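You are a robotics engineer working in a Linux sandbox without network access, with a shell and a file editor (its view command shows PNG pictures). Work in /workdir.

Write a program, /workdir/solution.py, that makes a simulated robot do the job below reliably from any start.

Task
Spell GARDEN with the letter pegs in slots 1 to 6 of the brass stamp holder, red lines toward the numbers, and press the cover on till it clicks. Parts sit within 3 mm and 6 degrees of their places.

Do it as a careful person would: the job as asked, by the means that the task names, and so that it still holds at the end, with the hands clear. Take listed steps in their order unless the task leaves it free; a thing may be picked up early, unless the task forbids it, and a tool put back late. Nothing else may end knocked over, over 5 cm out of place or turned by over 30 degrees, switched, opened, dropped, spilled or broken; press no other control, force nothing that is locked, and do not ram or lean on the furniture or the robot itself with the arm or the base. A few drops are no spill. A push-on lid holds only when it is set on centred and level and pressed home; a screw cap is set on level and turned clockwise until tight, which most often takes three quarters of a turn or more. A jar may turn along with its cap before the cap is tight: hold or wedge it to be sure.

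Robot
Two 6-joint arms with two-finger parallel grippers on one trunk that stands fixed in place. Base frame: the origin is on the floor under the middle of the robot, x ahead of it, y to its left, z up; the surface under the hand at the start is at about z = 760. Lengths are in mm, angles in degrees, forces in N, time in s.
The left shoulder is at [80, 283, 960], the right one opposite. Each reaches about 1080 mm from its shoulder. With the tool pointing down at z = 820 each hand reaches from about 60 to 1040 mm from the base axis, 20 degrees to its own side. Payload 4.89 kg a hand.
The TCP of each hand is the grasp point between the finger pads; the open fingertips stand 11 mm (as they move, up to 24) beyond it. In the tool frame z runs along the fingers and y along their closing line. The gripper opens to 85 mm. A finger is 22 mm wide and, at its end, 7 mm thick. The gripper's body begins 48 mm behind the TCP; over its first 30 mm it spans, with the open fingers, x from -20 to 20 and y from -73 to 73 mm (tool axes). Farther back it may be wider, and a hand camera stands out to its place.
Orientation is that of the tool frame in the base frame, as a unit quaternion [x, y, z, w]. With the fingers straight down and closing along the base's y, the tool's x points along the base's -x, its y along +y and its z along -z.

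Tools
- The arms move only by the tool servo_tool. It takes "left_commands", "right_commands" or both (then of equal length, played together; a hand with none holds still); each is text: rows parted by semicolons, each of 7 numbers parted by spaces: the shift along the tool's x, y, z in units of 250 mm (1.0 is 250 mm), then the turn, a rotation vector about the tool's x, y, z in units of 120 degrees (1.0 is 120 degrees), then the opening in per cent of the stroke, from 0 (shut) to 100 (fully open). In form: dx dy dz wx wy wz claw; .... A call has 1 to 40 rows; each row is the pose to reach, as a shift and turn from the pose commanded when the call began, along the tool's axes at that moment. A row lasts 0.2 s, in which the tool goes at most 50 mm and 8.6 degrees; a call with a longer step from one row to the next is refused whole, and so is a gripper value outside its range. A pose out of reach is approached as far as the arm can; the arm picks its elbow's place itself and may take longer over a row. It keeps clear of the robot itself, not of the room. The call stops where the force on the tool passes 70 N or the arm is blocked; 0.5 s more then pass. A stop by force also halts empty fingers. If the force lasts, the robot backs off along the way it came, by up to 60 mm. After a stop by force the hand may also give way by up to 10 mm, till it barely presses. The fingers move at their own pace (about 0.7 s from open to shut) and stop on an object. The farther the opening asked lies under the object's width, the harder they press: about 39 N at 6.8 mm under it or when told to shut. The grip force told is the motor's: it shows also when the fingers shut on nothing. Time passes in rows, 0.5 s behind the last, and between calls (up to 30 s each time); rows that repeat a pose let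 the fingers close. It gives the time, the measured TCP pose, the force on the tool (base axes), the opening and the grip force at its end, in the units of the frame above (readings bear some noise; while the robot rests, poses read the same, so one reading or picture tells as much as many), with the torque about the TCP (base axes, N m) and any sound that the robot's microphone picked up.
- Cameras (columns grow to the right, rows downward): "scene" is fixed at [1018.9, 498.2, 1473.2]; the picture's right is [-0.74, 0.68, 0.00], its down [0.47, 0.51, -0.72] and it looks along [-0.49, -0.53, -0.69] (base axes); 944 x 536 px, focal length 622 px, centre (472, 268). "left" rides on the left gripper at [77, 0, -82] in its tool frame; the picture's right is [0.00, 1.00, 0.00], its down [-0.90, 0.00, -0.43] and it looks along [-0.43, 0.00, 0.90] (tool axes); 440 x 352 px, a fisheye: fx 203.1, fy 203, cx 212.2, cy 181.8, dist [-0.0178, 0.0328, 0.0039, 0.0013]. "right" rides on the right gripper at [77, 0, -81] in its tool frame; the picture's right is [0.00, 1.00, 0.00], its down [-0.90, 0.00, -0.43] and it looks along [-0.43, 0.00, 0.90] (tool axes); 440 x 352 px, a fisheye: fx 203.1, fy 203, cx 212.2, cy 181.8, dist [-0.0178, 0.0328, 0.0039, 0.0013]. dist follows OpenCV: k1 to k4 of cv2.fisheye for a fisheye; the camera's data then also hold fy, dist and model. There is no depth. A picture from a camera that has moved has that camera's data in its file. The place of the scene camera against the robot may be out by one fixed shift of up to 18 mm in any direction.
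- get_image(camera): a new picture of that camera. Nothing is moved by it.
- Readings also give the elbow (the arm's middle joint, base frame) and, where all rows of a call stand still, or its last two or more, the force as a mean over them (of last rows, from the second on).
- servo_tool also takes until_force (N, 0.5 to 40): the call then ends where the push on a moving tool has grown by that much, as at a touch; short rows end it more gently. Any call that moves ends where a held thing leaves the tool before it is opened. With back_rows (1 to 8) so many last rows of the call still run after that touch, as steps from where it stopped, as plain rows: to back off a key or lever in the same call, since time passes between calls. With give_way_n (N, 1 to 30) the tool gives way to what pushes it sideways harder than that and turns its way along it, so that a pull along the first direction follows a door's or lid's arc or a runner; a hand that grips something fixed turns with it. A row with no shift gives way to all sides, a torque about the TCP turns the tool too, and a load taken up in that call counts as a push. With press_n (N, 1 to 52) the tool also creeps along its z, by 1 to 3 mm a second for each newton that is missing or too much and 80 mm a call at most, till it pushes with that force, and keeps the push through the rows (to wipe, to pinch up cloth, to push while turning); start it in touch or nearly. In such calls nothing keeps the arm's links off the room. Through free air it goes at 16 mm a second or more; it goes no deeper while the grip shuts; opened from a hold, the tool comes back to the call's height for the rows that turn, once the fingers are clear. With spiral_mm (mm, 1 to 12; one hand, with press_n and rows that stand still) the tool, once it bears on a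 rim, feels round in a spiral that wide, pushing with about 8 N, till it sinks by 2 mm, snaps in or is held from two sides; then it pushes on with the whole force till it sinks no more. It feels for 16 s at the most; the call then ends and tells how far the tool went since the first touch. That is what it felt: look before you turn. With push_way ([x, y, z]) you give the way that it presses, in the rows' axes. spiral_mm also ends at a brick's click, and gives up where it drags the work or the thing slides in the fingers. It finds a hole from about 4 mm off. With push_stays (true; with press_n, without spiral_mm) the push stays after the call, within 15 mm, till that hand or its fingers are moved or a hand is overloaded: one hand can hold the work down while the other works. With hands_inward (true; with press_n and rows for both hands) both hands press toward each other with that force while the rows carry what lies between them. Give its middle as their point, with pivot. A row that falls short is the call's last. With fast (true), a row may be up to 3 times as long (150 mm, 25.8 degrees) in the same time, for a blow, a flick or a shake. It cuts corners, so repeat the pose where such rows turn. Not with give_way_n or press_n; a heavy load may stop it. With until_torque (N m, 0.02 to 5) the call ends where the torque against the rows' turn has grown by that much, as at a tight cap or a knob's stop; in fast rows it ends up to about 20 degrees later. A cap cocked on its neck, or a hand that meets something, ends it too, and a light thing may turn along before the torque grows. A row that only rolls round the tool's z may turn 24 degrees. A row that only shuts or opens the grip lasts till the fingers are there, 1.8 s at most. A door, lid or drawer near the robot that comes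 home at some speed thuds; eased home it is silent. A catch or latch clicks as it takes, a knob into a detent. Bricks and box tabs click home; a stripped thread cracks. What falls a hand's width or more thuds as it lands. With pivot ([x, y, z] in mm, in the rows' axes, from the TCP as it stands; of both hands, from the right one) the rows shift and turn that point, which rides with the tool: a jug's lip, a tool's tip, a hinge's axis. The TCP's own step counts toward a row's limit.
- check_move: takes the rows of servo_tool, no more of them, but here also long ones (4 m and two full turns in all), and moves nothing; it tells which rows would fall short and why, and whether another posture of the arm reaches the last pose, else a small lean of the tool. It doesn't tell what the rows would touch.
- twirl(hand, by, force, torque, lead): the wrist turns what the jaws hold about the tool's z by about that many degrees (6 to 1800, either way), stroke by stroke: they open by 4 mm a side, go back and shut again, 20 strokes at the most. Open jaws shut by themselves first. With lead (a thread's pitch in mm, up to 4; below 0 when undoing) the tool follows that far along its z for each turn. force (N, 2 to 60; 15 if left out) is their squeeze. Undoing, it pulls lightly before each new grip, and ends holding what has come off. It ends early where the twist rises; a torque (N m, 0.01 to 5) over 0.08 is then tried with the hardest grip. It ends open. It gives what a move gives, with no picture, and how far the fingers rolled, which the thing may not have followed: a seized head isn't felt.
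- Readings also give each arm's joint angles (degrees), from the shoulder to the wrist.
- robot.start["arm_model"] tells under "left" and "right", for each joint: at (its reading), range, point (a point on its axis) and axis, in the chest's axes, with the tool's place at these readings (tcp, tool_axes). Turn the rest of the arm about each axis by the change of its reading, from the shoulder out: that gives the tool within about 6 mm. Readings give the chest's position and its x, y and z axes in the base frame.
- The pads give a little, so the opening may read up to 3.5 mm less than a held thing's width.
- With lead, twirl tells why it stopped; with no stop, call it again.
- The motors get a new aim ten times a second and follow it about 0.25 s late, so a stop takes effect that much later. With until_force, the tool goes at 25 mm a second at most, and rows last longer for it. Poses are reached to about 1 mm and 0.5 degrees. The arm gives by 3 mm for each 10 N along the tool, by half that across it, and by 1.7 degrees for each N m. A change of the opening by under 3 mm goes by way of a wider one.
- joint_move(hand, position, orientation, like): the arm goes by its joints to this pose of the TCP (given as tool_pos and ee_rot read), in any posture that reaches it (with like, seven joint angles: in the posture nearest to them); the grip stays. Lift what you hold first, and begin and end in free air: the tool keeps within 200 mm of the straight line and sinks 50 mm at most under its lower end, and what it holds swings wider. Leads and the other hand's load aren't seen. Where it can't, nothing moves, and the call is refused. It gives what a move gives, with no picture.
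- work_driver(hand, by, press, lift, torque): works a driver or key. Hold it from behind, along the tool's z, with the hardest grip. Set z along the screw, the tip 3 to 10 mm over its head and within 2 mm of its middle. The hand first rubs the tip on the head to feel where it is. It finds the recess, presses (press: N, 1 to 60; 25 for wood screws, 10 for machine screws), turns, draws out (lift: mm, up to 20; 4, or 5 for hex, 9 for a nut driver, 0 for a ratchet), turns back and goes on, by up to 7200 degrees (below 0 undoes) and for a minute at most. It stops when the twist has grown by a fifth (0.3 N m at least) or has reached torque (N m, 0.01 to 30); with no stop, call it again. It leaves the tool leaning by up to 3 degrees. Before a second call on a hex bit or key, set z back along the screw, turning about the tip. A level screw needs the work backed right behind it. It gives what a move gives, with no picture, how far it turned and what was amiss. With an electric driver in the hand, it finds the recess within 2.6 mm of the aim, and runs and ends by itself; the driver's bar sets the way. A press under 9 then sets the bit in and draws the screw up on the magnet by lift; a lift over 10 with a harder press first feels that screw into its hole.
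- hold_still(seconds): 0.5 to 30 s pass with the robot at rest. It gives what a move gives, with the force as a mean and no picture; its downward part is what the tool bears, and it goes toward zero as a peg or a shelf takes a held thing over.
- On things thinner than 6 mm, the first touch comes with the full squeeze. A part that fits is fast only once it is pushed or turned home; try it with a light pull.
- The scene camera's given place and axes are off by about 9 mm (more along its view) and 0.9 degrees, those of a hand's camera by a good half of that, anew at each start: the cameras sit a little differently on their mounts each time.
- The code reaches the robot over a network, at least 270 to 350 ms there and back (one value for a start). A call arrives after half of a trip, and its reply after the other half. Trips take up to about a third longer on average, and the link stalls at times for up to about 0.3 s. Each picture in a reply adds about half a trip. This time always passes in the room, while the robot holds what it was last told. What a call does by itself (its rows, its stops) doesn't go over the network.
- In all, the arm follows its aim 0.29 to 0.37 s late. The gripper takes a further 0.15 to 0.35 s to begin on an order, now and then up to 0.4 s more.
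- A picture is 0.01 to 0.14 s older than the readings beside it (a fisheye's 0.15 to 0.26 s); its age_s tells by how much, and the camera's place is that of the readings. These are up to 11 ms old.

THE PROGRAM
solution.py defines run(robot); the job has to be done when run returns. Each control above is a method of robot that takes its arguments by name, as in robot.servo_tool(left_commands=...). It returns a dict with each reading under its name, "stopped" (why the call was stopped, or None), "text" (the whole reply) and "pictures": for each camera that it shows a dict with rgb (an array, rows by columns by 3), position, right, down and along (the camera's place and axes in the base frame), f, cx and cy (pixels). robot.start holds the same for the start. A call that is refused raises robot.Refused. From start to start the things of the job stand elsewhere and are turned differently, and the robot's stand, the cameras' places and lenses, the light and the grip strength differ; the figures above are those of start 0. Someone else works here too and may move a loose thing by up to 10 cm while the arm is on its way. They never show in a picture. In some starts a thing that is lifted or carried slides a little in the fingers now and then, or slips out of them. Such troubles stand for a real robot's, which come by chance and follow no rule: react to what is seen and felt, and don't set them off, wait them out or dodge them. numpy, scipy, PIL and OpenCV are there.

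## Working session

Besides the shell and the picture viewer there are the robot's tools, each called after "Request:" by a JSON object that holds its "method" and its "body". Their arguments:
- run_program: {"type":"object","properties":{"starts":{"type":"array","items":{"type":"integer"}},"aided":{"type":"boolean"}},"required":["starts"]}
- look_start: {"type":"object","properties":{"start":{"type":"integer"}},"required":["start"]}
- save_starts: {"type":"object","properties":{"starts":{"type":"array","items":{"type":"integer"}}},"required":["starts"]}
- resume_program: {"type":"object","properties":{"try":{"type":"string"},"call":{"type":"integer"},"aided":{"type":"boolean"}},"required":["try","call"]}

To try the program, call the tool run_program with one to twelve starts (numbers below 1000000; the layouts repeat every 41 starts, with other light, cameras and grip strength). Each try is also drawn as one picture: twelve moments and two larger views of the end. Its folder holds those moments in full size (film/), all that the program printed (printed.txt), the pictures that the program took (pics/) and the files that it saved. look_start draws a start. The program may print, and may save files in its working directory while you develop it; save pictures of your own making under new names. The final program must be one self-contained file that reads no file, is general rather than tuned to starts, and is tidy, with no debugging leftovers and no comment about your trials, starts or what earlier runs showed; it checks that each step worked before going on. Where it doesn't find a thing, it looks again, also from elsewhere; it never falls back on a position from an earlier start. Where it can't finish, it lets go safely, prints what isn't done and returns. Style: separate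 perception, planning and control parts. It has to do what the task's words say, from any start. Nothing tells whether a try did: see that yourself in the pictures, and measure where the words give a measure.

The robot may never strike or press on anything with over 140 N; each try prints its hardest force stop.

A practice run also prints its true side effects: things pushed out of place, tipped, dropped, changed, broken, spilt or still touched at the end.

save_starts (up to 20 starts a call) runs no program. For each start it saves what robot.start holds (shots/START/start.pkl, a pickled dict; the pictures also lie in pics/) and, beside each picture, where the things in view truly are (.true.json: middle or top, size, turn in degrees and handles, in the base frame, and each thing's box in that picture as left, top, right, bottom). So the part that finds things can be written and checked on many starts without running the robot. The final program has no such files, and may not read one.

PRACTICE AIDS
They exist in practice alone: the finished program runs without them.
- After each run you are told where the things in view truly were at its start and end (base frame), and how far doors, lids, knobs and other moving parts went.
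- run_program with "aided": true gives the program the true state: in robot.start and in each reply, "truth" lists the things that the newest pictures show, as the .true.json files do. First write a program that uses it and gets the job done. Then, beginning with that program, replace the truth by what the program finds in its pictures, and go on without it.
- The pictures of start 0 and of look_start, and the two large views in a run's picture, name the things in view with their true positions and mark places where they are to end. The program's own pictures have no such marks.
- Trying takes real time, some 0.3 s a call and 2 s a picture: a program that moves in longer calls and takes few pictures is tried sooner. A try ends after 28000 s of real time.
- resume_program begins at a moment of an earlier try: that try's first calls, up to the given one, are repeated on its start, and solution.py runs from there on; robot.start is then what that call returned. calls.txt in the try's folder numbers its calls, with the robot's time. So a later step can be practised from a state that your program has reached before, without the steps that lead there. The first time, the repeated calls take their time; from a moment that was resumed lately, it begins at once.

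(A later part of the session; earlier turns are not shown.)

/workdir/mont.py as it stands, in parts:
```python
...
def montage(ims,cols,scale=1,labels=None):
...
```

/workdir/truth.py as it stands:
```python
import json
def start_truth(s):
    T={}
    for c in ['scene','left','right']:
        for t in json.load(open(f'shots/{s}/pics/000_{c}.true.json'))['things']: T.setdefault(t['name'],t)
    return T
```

View /workdir/tmp/a.png

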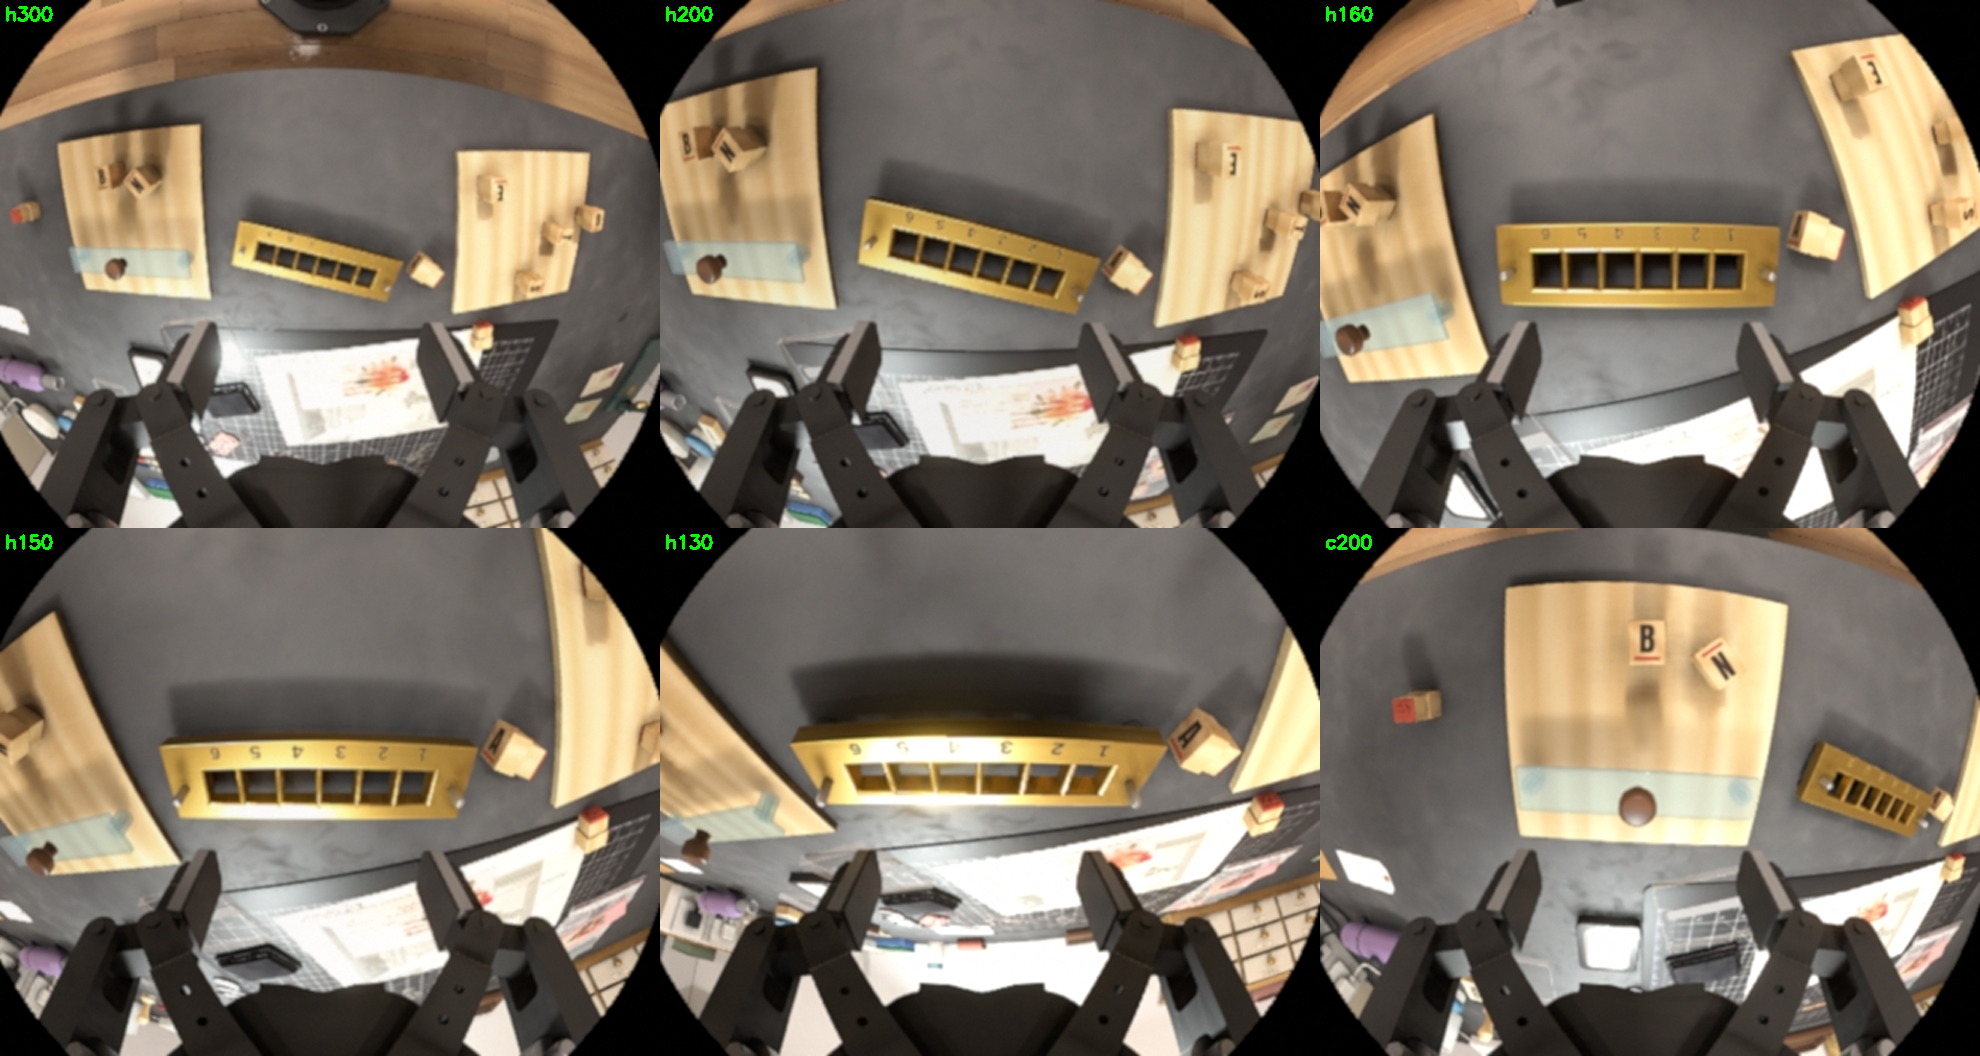

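View /workdir/tmp/b.png

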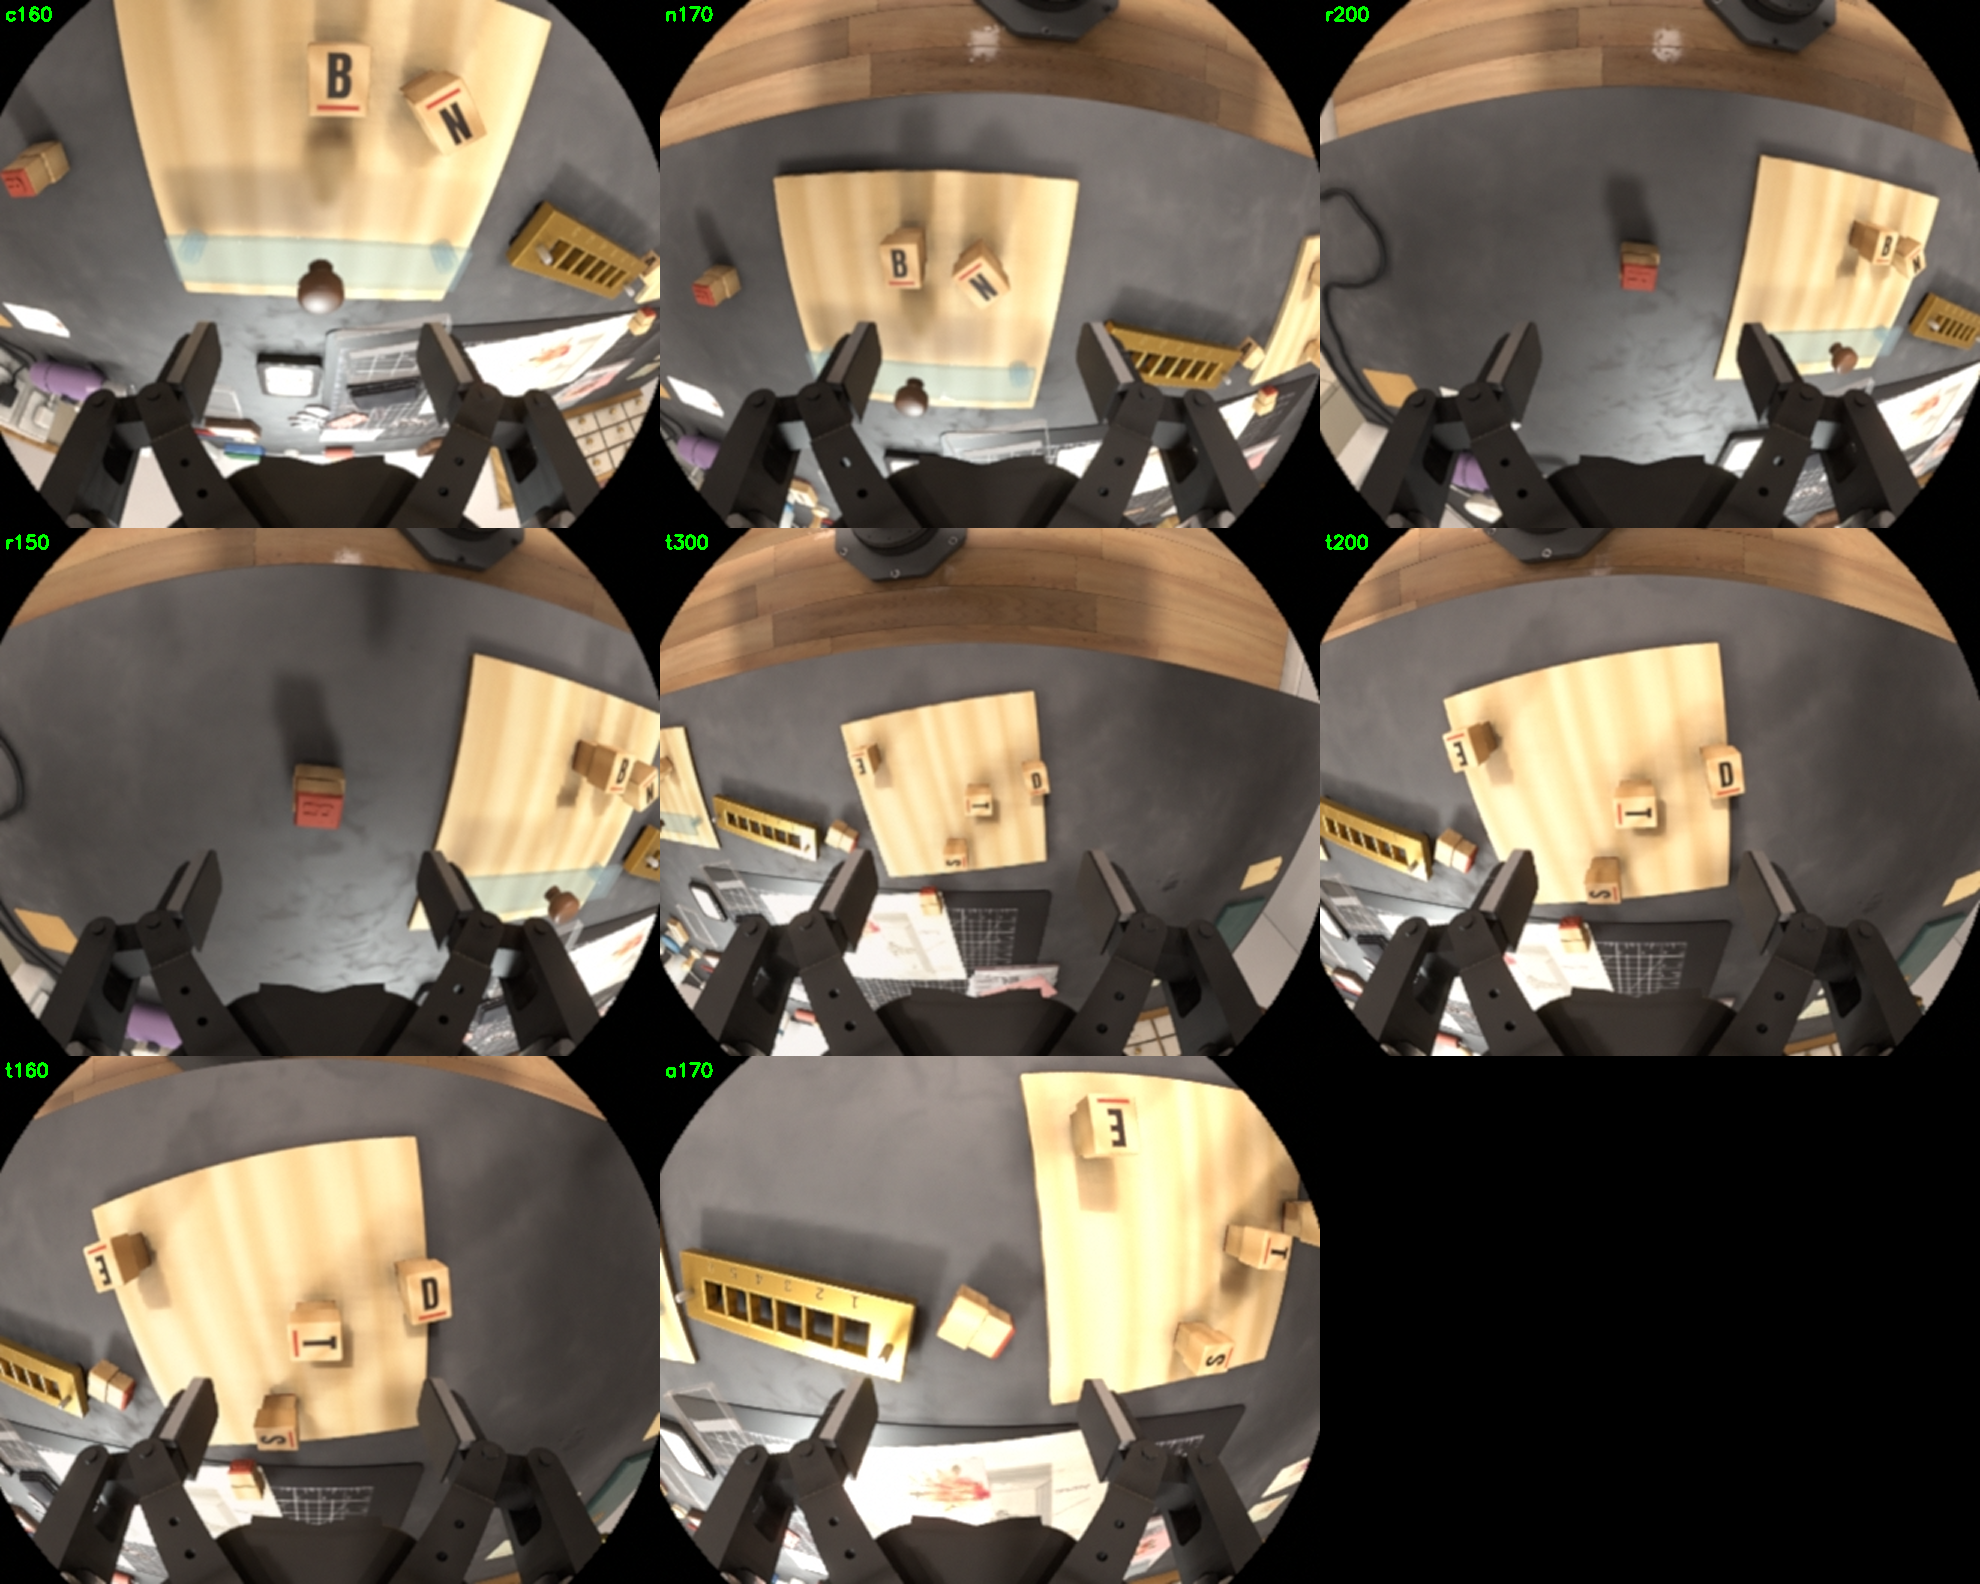

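```bash
cd /workdir; cat > vis0.py <<'E'
import numpy as np, cv2, pickle
from scipy.spatial.transform import Rotation as Rot
class Cam:
    def __init__(s,pic):
        s.rgb=pic['rgb']; s.p=np.array(pic['position'],float); s.R=np.array([pic['right'],pic['down'],pic['along']],float).T
        u,_,vt=np.linalg.svd(s.R); s.R=u@vt
        s.f=np.array([pic['f'],pic.get('fy',pic['f'])]); s.c=np.array([pic['cx'],pic['cy']]); s.k=pic.get('dist')
    def project(s,P):
        q=(P-s.p)@s.R
        if s.k is None: return q[...,:2]/q[...,2:]*s.f+s.c
        r=np.hypot(q[...,0],q[...,1])+1e-9; t=np.arctan2(r,q[...,2]); t2=t*t
        d=t*(1+t2*(s.k[0]+t2*(s.k[1]+t2*(s.k[2]+t2*s.k[3]))))
        return q[...,:2]*(d/r)[...,None]*s.f+s.c
    def rect(s,o,ex,ey,w,h,res):
        u=(np.arange(int(w*res))+.5)/res-w/2; v=(np.arange(int(h*res))+.5)/res-h/2
        P=np.array(o)+u[None,:,None]*np.array(ex)+v[:,None,None]*np.array(ey)
        m=s.project(P).astype(np.float32)
        return cv2.remap(s.rgb,m[...,0],m[...,1],cv2.INTER_CUBIC)
def rz(a): return Rot.from_euler('z',a,degrees=True).as_matrix()
E
python3 -c "
from vis0 import *; from mont import montage
L=pickle.load(open('runs/005_start0/log.pkl','rb'))
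R=rz(-105); ims=[]
for l in L[:5]:
    c=Cam(l['pic']); p,Rt=l['pose']
    print(np.round(Rt.T@(c.p-p),2), np.round(Rt.T@c.R,4).tolist())
    im=c.rect([720,-21,788],R[:,0],-R[:,1],200,70,8)
    for x in range(-100,101,10): cv2.line(im,((x+100)*8,0),((x+100)*8,12),(0,255,0),1)
    for y in range(-30,31,10): cv2.line(im,(0,(y+35)*8),(12,(y+35)*8),(0,255,0),1)
    ims.append(im)
cv2.imwrite('tmp/a.png',montage(ims[1:4],1))
"
```

```text
[ 7.82e+01 -4.00e-02 -8.09e+01] [[0.0005, -0.9023, -0.4311], [1.0, 0.0011, -0.0011], [0.0015, -0.4311, 0.9023]]
[ 77.9    0.16 -80.7 ] [[0.0007, -0.9023, -0.4311], [1.0, 0.0015, -0.0014], [0.0019, -0.4311, 0.9023]]
[ 78.27  -0.51 -80.55] [[0.0018, -0.902, -0.4317], [1.0, 0.0028, -0.0015], [0.0025, -0.4317, 0.902]]
[ 78.33  -0.3  -80.8 ] [[0.0009, -0.903, -0.4296], [1.0, 0.0009, 0.0003], [0.0002, -0.4296, 0.903]]
[ 7.804e+01  3.000e-02 -8.162e+01] [[0.0013, -0.9031, -0.4293], [1.0, 0.0019, -0.001], [0.0017, -0.4293, 0.9031]]
```

View /workdir/tmp/a.png

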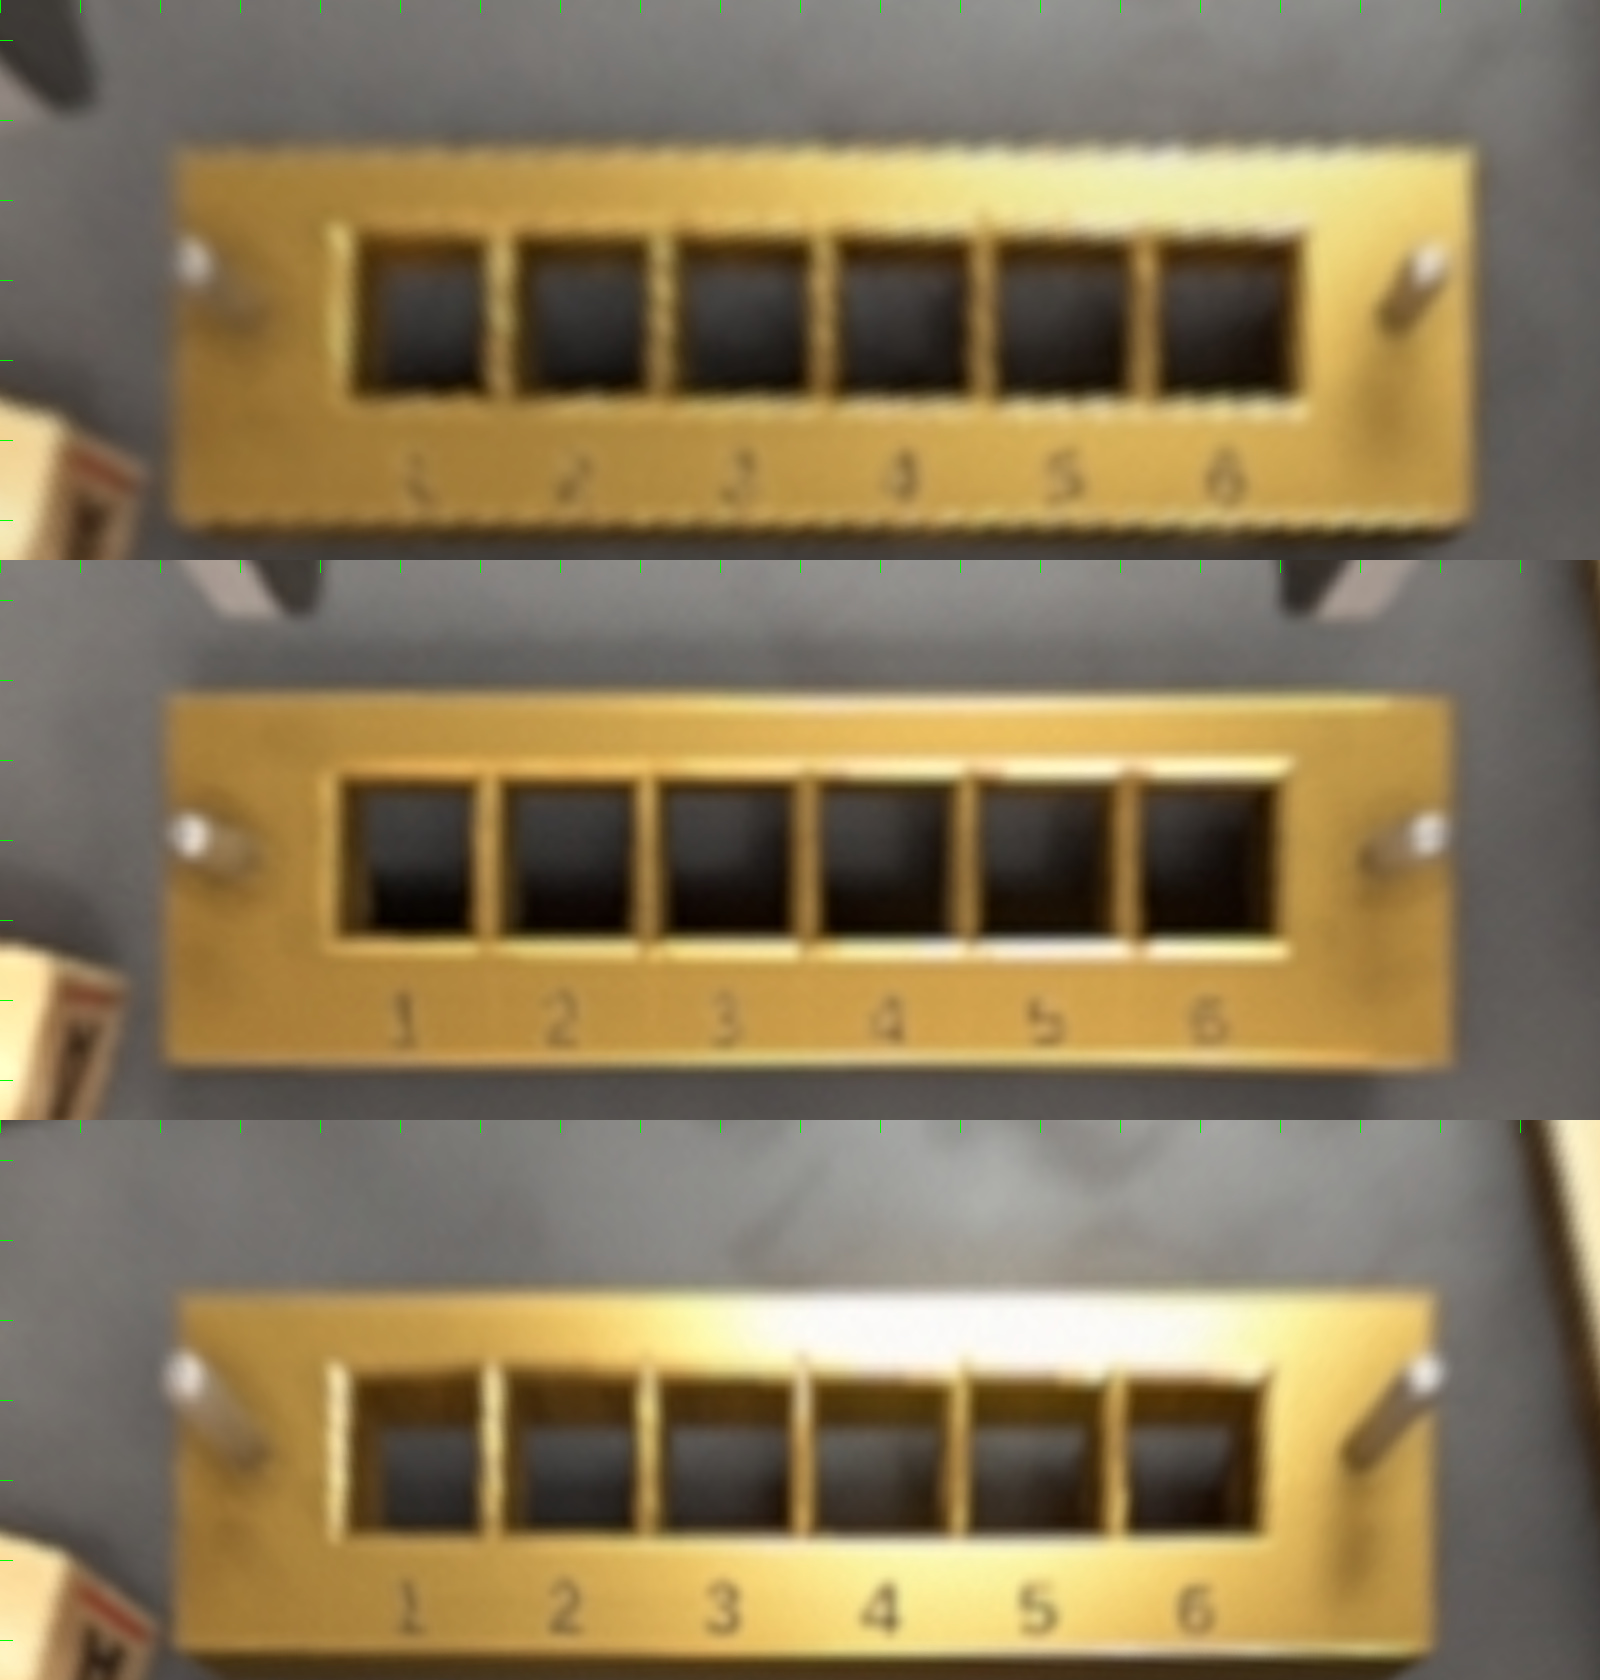

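View /workdir/runs/005_start0/film.png

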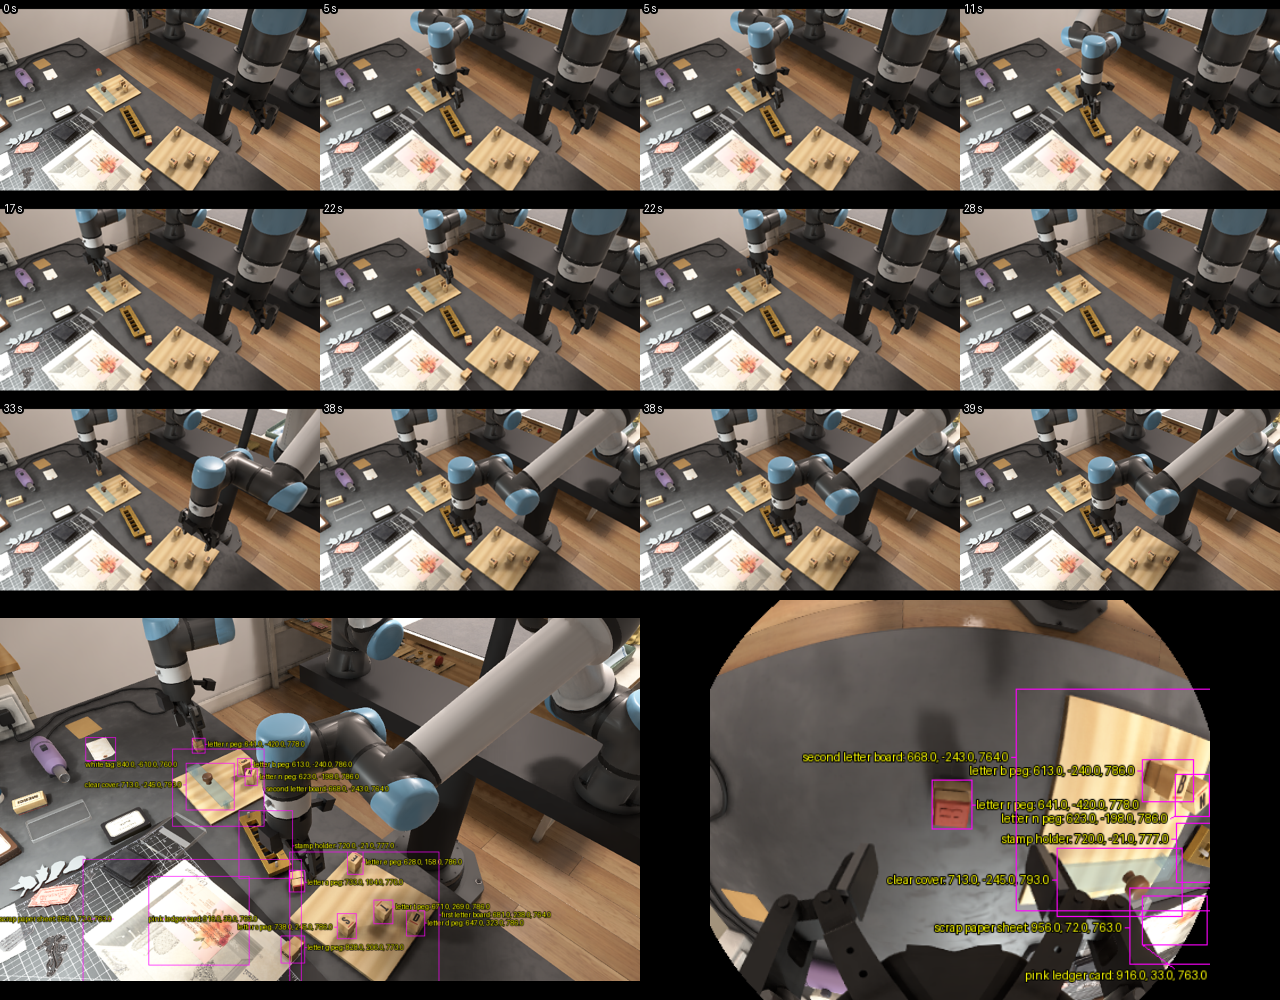

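```bash
cd /workdir; python3 -c "
from vis0 import *; from mont import montage
from truth import *
ims=[];lab=[]
for s in [0,6,14,17,19,36]:
    d=pickle.load(open(f'shots/{s}/start.pkl','rb'))
    c=Cam(d['pictures']['scene'])
    im=c.rect([850,0,760],[0,1,0],[1,0,0],2400,1100,0.4)
    for y in range(-1200,1201,200): cv2.line(im,(int((y+1200)*.4),0),(int((y+1200)*.4),440),(0,255,0) if y else (255,0,0),1)
    for x in range(400,1400,200): cv2.line(im,(0,int((x-300)*.4)),(960,int((x-300)*.4)),(0,255,0),1)
    ims.append(im);lab.append(s)
cv2.imwrite('tmp/a.png',montage(ims,2,1,lab))
import itertools
md=[]
for s in range(41):
    T=start_truth(s); P={n:np.array(t['centre'][:2]) for n,t in T.items() if 'peg' in n}
    md.append(min((np.linalg.norm(P[a]-P[b]),a[7],b[7]) for a,b in itertools.combinations(P,2)))
print([(int(a),b+c) for a,b,c in md])
"
```

```text
[(43, 'nb'), (39, 'rb'), (44, 'gs'), (52, 'dt'), (47, 'as'), (42, 'et'), (41, 'dt'), (59, 'as'), (62, 'gt'), (38, 'gd'), (70, 'ts'), (56, 'ds'), (49, 'as'), (60, 'rb'), (38, 'gd'), (49, 'dt'), (47, 'rb'), (42, 'ge'), (50, 'gs'), (38, 'ge'), (59, 'de'), (64, 'es'), (53, 'rb'), (38, 'gd'), (58, 'nb'), (68, 'de'), (52, 'ge'), (48, 'gt'), (55, 'ds'), (42, 'dt'), (65, 'gt'), (46, 'rn'), (58, 'es'), (58, 'dt'), (68, 'at'), (62, 'ae'), (57, 'gs'), (59, 'rb'), (50, 'dt'), (59, 'as'), (52, 'at')]
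```

View /workdir/tmp/a.png

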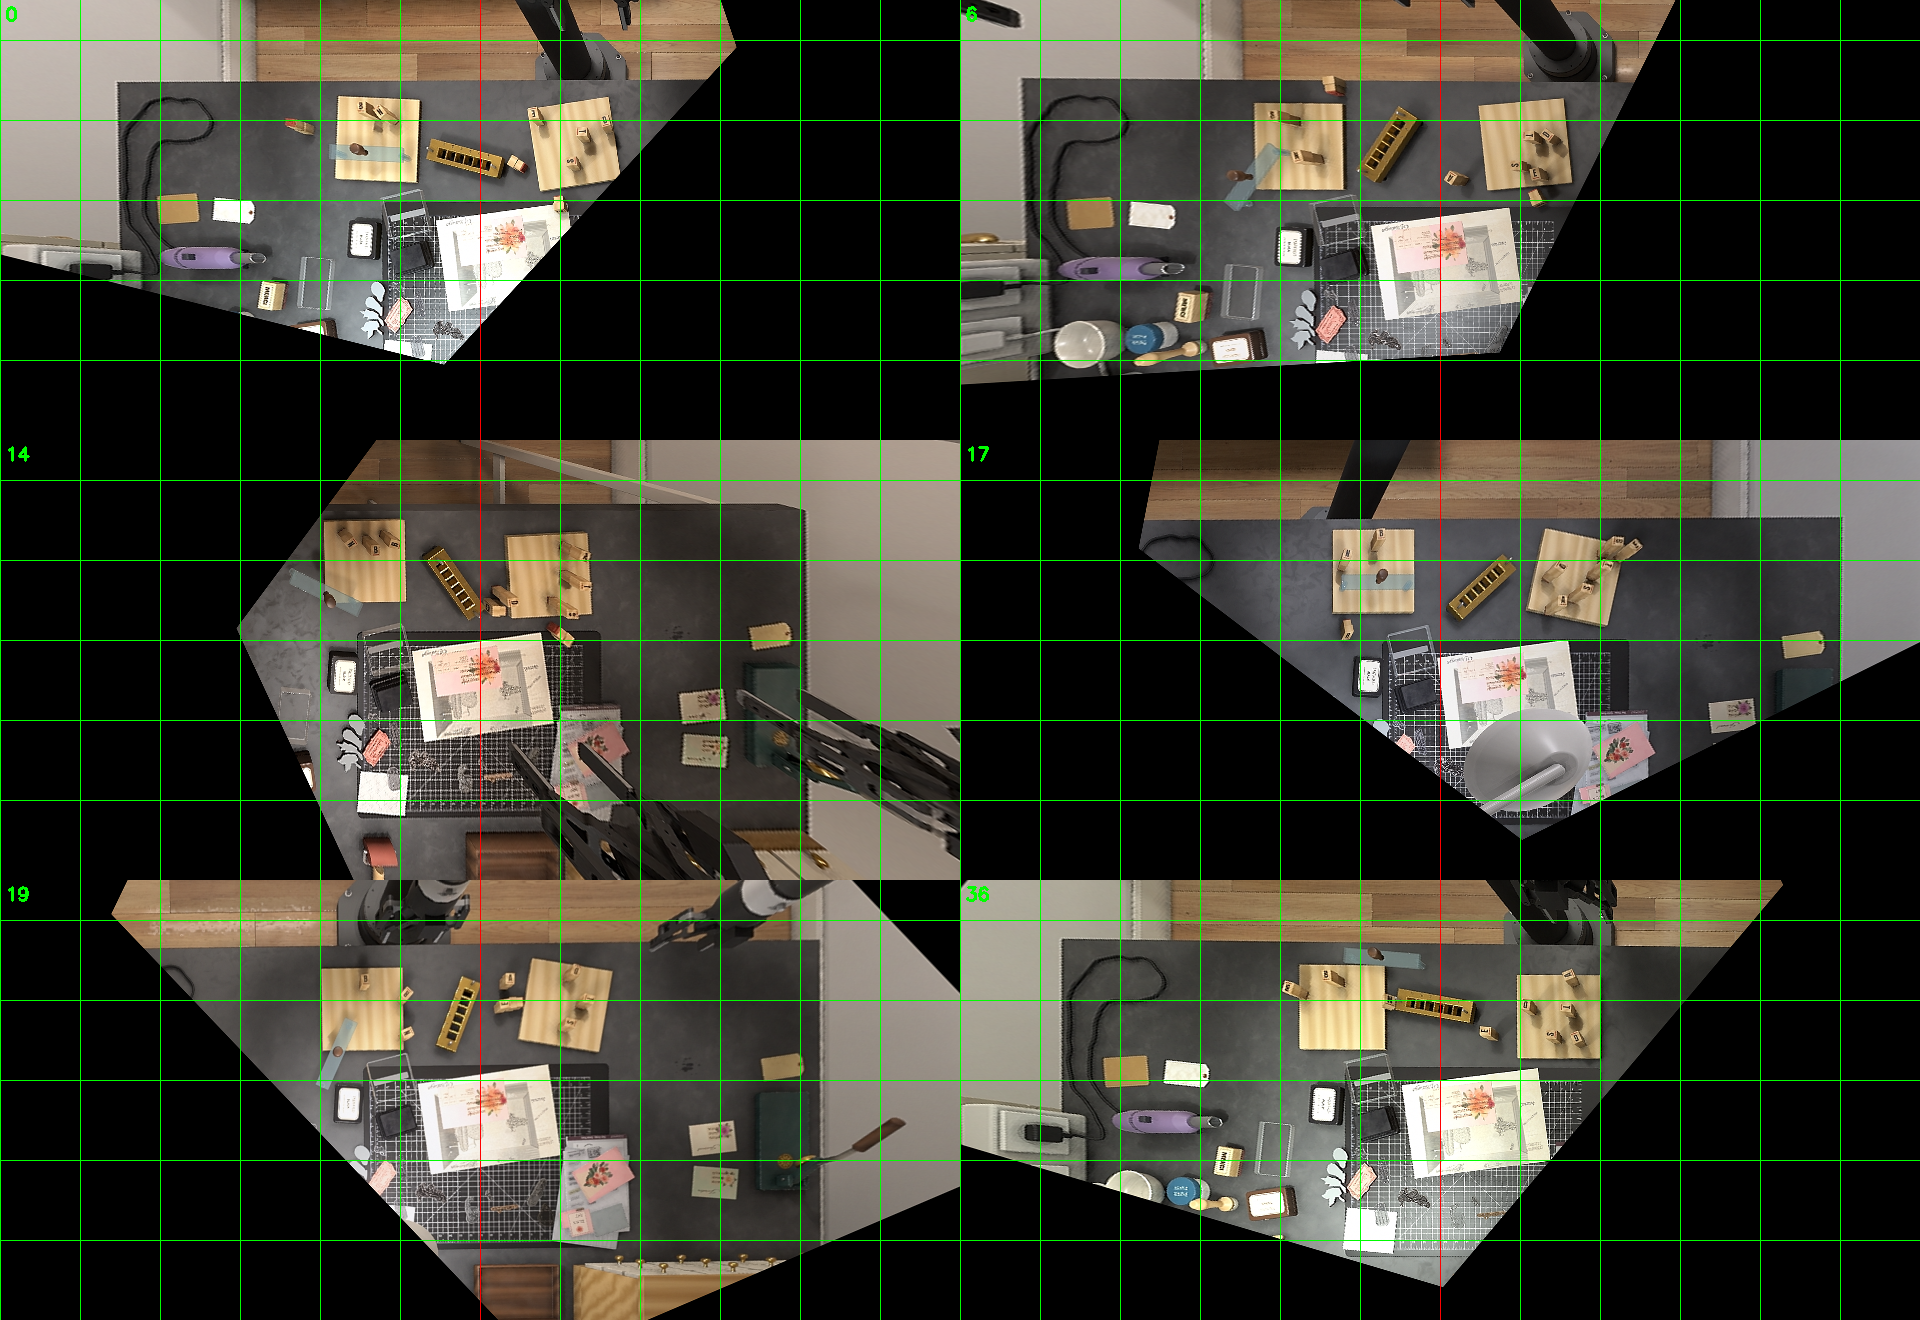

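```bash
cd /workdir; mkdir -p src; cat > src/kin.py <<'E'
import cv2
import numpy as np
from scipy.spatial.transform import Rotation

UP = np.array([0.0, 0.0, 1.0])
DOWN = np.diag([-1.0, 1.0, -1.0])


def rot(vector):
    return cv2.Rodrigues(np.radians(np.asarray(vector, float)))[0]


def rot_z(angle):
    return rot([0, 0, angle])


def turn_of(R):
    return Rotation.from_matrix(R).as_rotvec(degrees=True)


def unit(v):
    return v / np.linalg.norm(v, axis=-1, keepdims=True)


def wrap(angle):
    return (angle + 180.0) % 360.0 - 180.0


class Pose:
    def __init__(self, p, R=None):
        self.p = np.array(p, float)
        self.R = np.eye(3) if R is None else np.array(R, float)

    def __matmul__(self, other):
        return Pose(self.R @ other.p + self.p, self.R @ other.R)

    def __call__(self, points):
        return np.asarray(points, float) @ self.R.T + self.p

    def inv(self):
        return Pose(-self.R.T @ self.p, self.R.T)

    def shifted(self, shift):
        return Pose(self.p + shift, self.R)

    def at_height(self, z):
        return Pose([self.p[0], self.p[1], z], self.R)

    def nudged(self, step):
        return Pose(self.p + step[:3], rot(step[3:]) @ self.R)

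    @property
    def yaw(self):
        return np.degrees(np.arctan2(self.R[1, 0], self.R[0, 0]))


def tool_turn(yaw, tilt=0.0):
    return rot_z(yaw) @ rot([0, tilt, 0]) @ DOWN


def lean_and_yaw(R):
    axis = np.cross(-UP, R[:, 2])
    size = np.linalg.norm(axis)
    lean = axis / max(size, 1e-9) * np.degrees(np.arctan2(size, -R[2, 2]))
    return lean, Pose(np.zeros(3), rot(-lean) @ R @ DOWN).yaw


def line(a, b, long_way=False, step=45.0, turn_step=8.0):
    (lean_a, yaw_a), (lean_b, yaw_b) = lean_and_yaw(a.R), lean_and_yaw(b.R)
    spin = wrap(yaw_b - yaw_a)
    if long_way:
        spin -= 360.0 * np.sign(spin)
    turn = abs(spin) + np.linalg.norm(lean_b - lean_a)
    n = int(np.ceil(max(np.linalg.norm(b.p - a.p) / step, turn / turn_step, 1)))
    return [Pose(a.p + t * (b.p - a.p), rot(lean_a + t * (lean_b - lean_a)) @ tool_turn(yaw_a + t * spin))
            for t in np.arange(1, n + 1) / n]


class Kinematics:
    def __init__(self, start, side):
        model = start["arm_model"][side]
        chest = Pose(start["chest position"], np.transpose(start["chest axes"]))
        self.used = [i for i, (low, high) in enumerate(model["range"]) if high > low]
        self.zero = np.array(model["at"])[self.used]
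        self.limits = np.array(model["range"])[self.used]
        self.points = chest(np.array(model["point"])[self.used])
        self.axes = unit(np.array(model["axis"])[self.used] @ chest.R.T)
        self.tool = chest @ Pose(model["tcp"], np.transpose(model["tool_axes"]))

    def forward(self, q):
        link, points, axes = Pose(np.zeros(3)), [], []
        for point, axis, angle in zip(self.points, self.axes, q - self.zero):
            points.append(link.R @ point + link.p)
            axes.append(link.R @ axis)
            R = rot(axis * angle)
            link = link @ Pose(point - R @ point, R)
        return link @ self.tool, np.array(points), np.array(axes)

    def solve(self, goal, q):
        for _ in range(25):
            tool, points, axes = self.forward(q)
            error = np.r_[goal.p - tool.p, 300.0 * np.radians(turn_of(goal.R @ tool.R.T))]
            if np.linalg.norm(error) < 0.5:
                return q
            J = np.hstack([np.cross(axes, tool.p - points), 300.0 * axes]).T
            step = np.degrees(np.linalg.solve(J.T @ J + 25.0 * np.eye(len(q)), J.T @ error))
            q = q + step / max(1.0, np.abs(step).max() / 20.0)
        return None

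    def follow(self, poses, q, margin=2.0):
        for pose in poses:
            q = self.solve(pose, q)
            if q is None or np.any(q < self.limits[:, 0] + margin) or np.any(q > self.limits[:, 1] - margin):
                return None
        return q
E
cat > src/exparm.py <<'E'
import pickle, os, re, json, time
LOG=[]
def my_truth():
    s=int(re.search(r'start(\d+)',os.getcwd()).group(1))%41
    T={}
    for c in ['scene','left','right']:
        for t in json.load(open(f'/workdir/shots/{s}/pics/000_{c}.true.json'))['things']: T.setdefault(t['name'],t)
    return T
class XArm:
    def __init__(s,robot,side):
        s.robot=robot; s.side=side; s.last=robot.start; s.open=100; s.kin=Kinematics(robot.start,side)
        pic=robot.start['pictures'][side]
        s.mount=s.pose.inv()@Pose(pic['position'],np.array([pic['right'],pic['down'],pic['along']]).T)
    @property
    def pose(s): return Pose(s.last[s.side+'_tool_pos'],Rotation.from_quat(s.last[s.side+'_ee_rot']).as_matrix())
    @property
    def q(s): return np.array(s.last[s.side+'_joint angles'])[s.kin.used]
    def path(s,goal,**kw):
        for lw in (False,True):
            P=line(s.pose,goal,lw,**kw)
            if s.kin.follow(P,s.q) is not None: return P
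    def play(s,P,hold=0,**kw):
        while P:
            part,P=P[:19],P[19:]
            if not P: part=part+[part[-1]]*hold
            inv=s.pose.inv(); rows=[]
            for p in part:
                d=inv@p; rows.append(np.r_[d.p/250,turn_of(d.R)/120,s.open])
            t=time.time()
            r=s.robot.servo_tool(**{s.side+'_commands':'; '.join(' '.join(f'{v:.6f}' for v in row) for row in rows)},**kw)
            s.last=r; m=s.pose
            print(s.side,'n',len(rows),'t',r['time'],'p',m.p,'err',np.round(m.p-part[-1].p,2),np.round(turn_of(m.R@part[-1].R.T),2),'F',r[s.side+'_contact_force'],'w',r[s.side+'_grip_width'],r[s.side+'_finger_force'],'stop',r['stopped'],'real %.1f'%(time.time()-t))
            if r['stopped'] or kw: print('   >>',[l for l in r['text'].split('\n') if not re.match('left|right|chest|time',l)])
            if r['stopped']: break
        return r
    def go(s,goal=None,open=None,hold=0,step=45,**kw):
        if open is not None: s.open=open/0.85
        P=s.path(goal or s.pose,step=step)
        if P is None: print('NO PATH',goal.p); return None
        return s.play(P,hold,**kw)
    def snap(s,tag='',cam=None):
        t=time.time(); cam=cam or s.side
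        r=s.robot.get_image(camera=cam); pic=r['pictures'][cam]
        LOG.append(dict(tag=tag,side=cam,pic=pic,pose=(s.pose.p,s.pose.R),truth=r.get('truth'),width=s.last[s.side+'_grip_width']))
        print('  snap',tag,'real %.1f'%(time.time()-t),'drift',np.round(np.array(pic['position'])-(s.pose@s.mount).p,2) if cam==s.side else '')
        return r
    def look(s,target,dist,yaw=0,tilt=0,off=0):
        R=tool_turn(yaw,tilt)
        ray=s.mount.R@np.array([0,np.sin(np.radians(off)),np.cos(np.radians(off))])
        return s.go(Pose(np.array(target)-R@(s.mount.p+ray*dist),R),hold=2)
def save(): pickle.dump(LOG,open('log.pkl','wb'))
E
cat src/kin.py src/exparm.py > solution.py; cat >> solution.py <<'E'
def run(robot):
    T=my_truth()
    R=XArm(robot,'right'); L=XArm(robot,'left')
    h=np.array(T['stamp holder']['centre']); hy=T['stamp holder']['yaw']
    L.go(Pose([577,550,940],DOWN))
    for A,ys in ((R,[-450,-300,-150,0]),(L,[600,450,300,150])):
        for k,y in enumerate(ys):
            for x in ([500,690] if k%2==0 else [690,500]):
                A.go(Pose([x+77,y,940],DOWN),hold=1); A.snap(f's{x},{y}')
        for yaw,tilt,dist,off in [(0,0,170,-10),(0,25,170,0),(0,-20,190,-10),(-80,0,170,-10),(80,0,170,-10)]:
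            if A.look(h,dist,yaw,tilt,off): A.snap(f'h{yaw},{tilt}')
        A.last=robot.hold_still(seconds=1.0); print(A.pose.p)
        A.go(Pose([500,np.sign(ys[0])*520,1000],DOWN))
    save()
E
```

```text
(no output)
```

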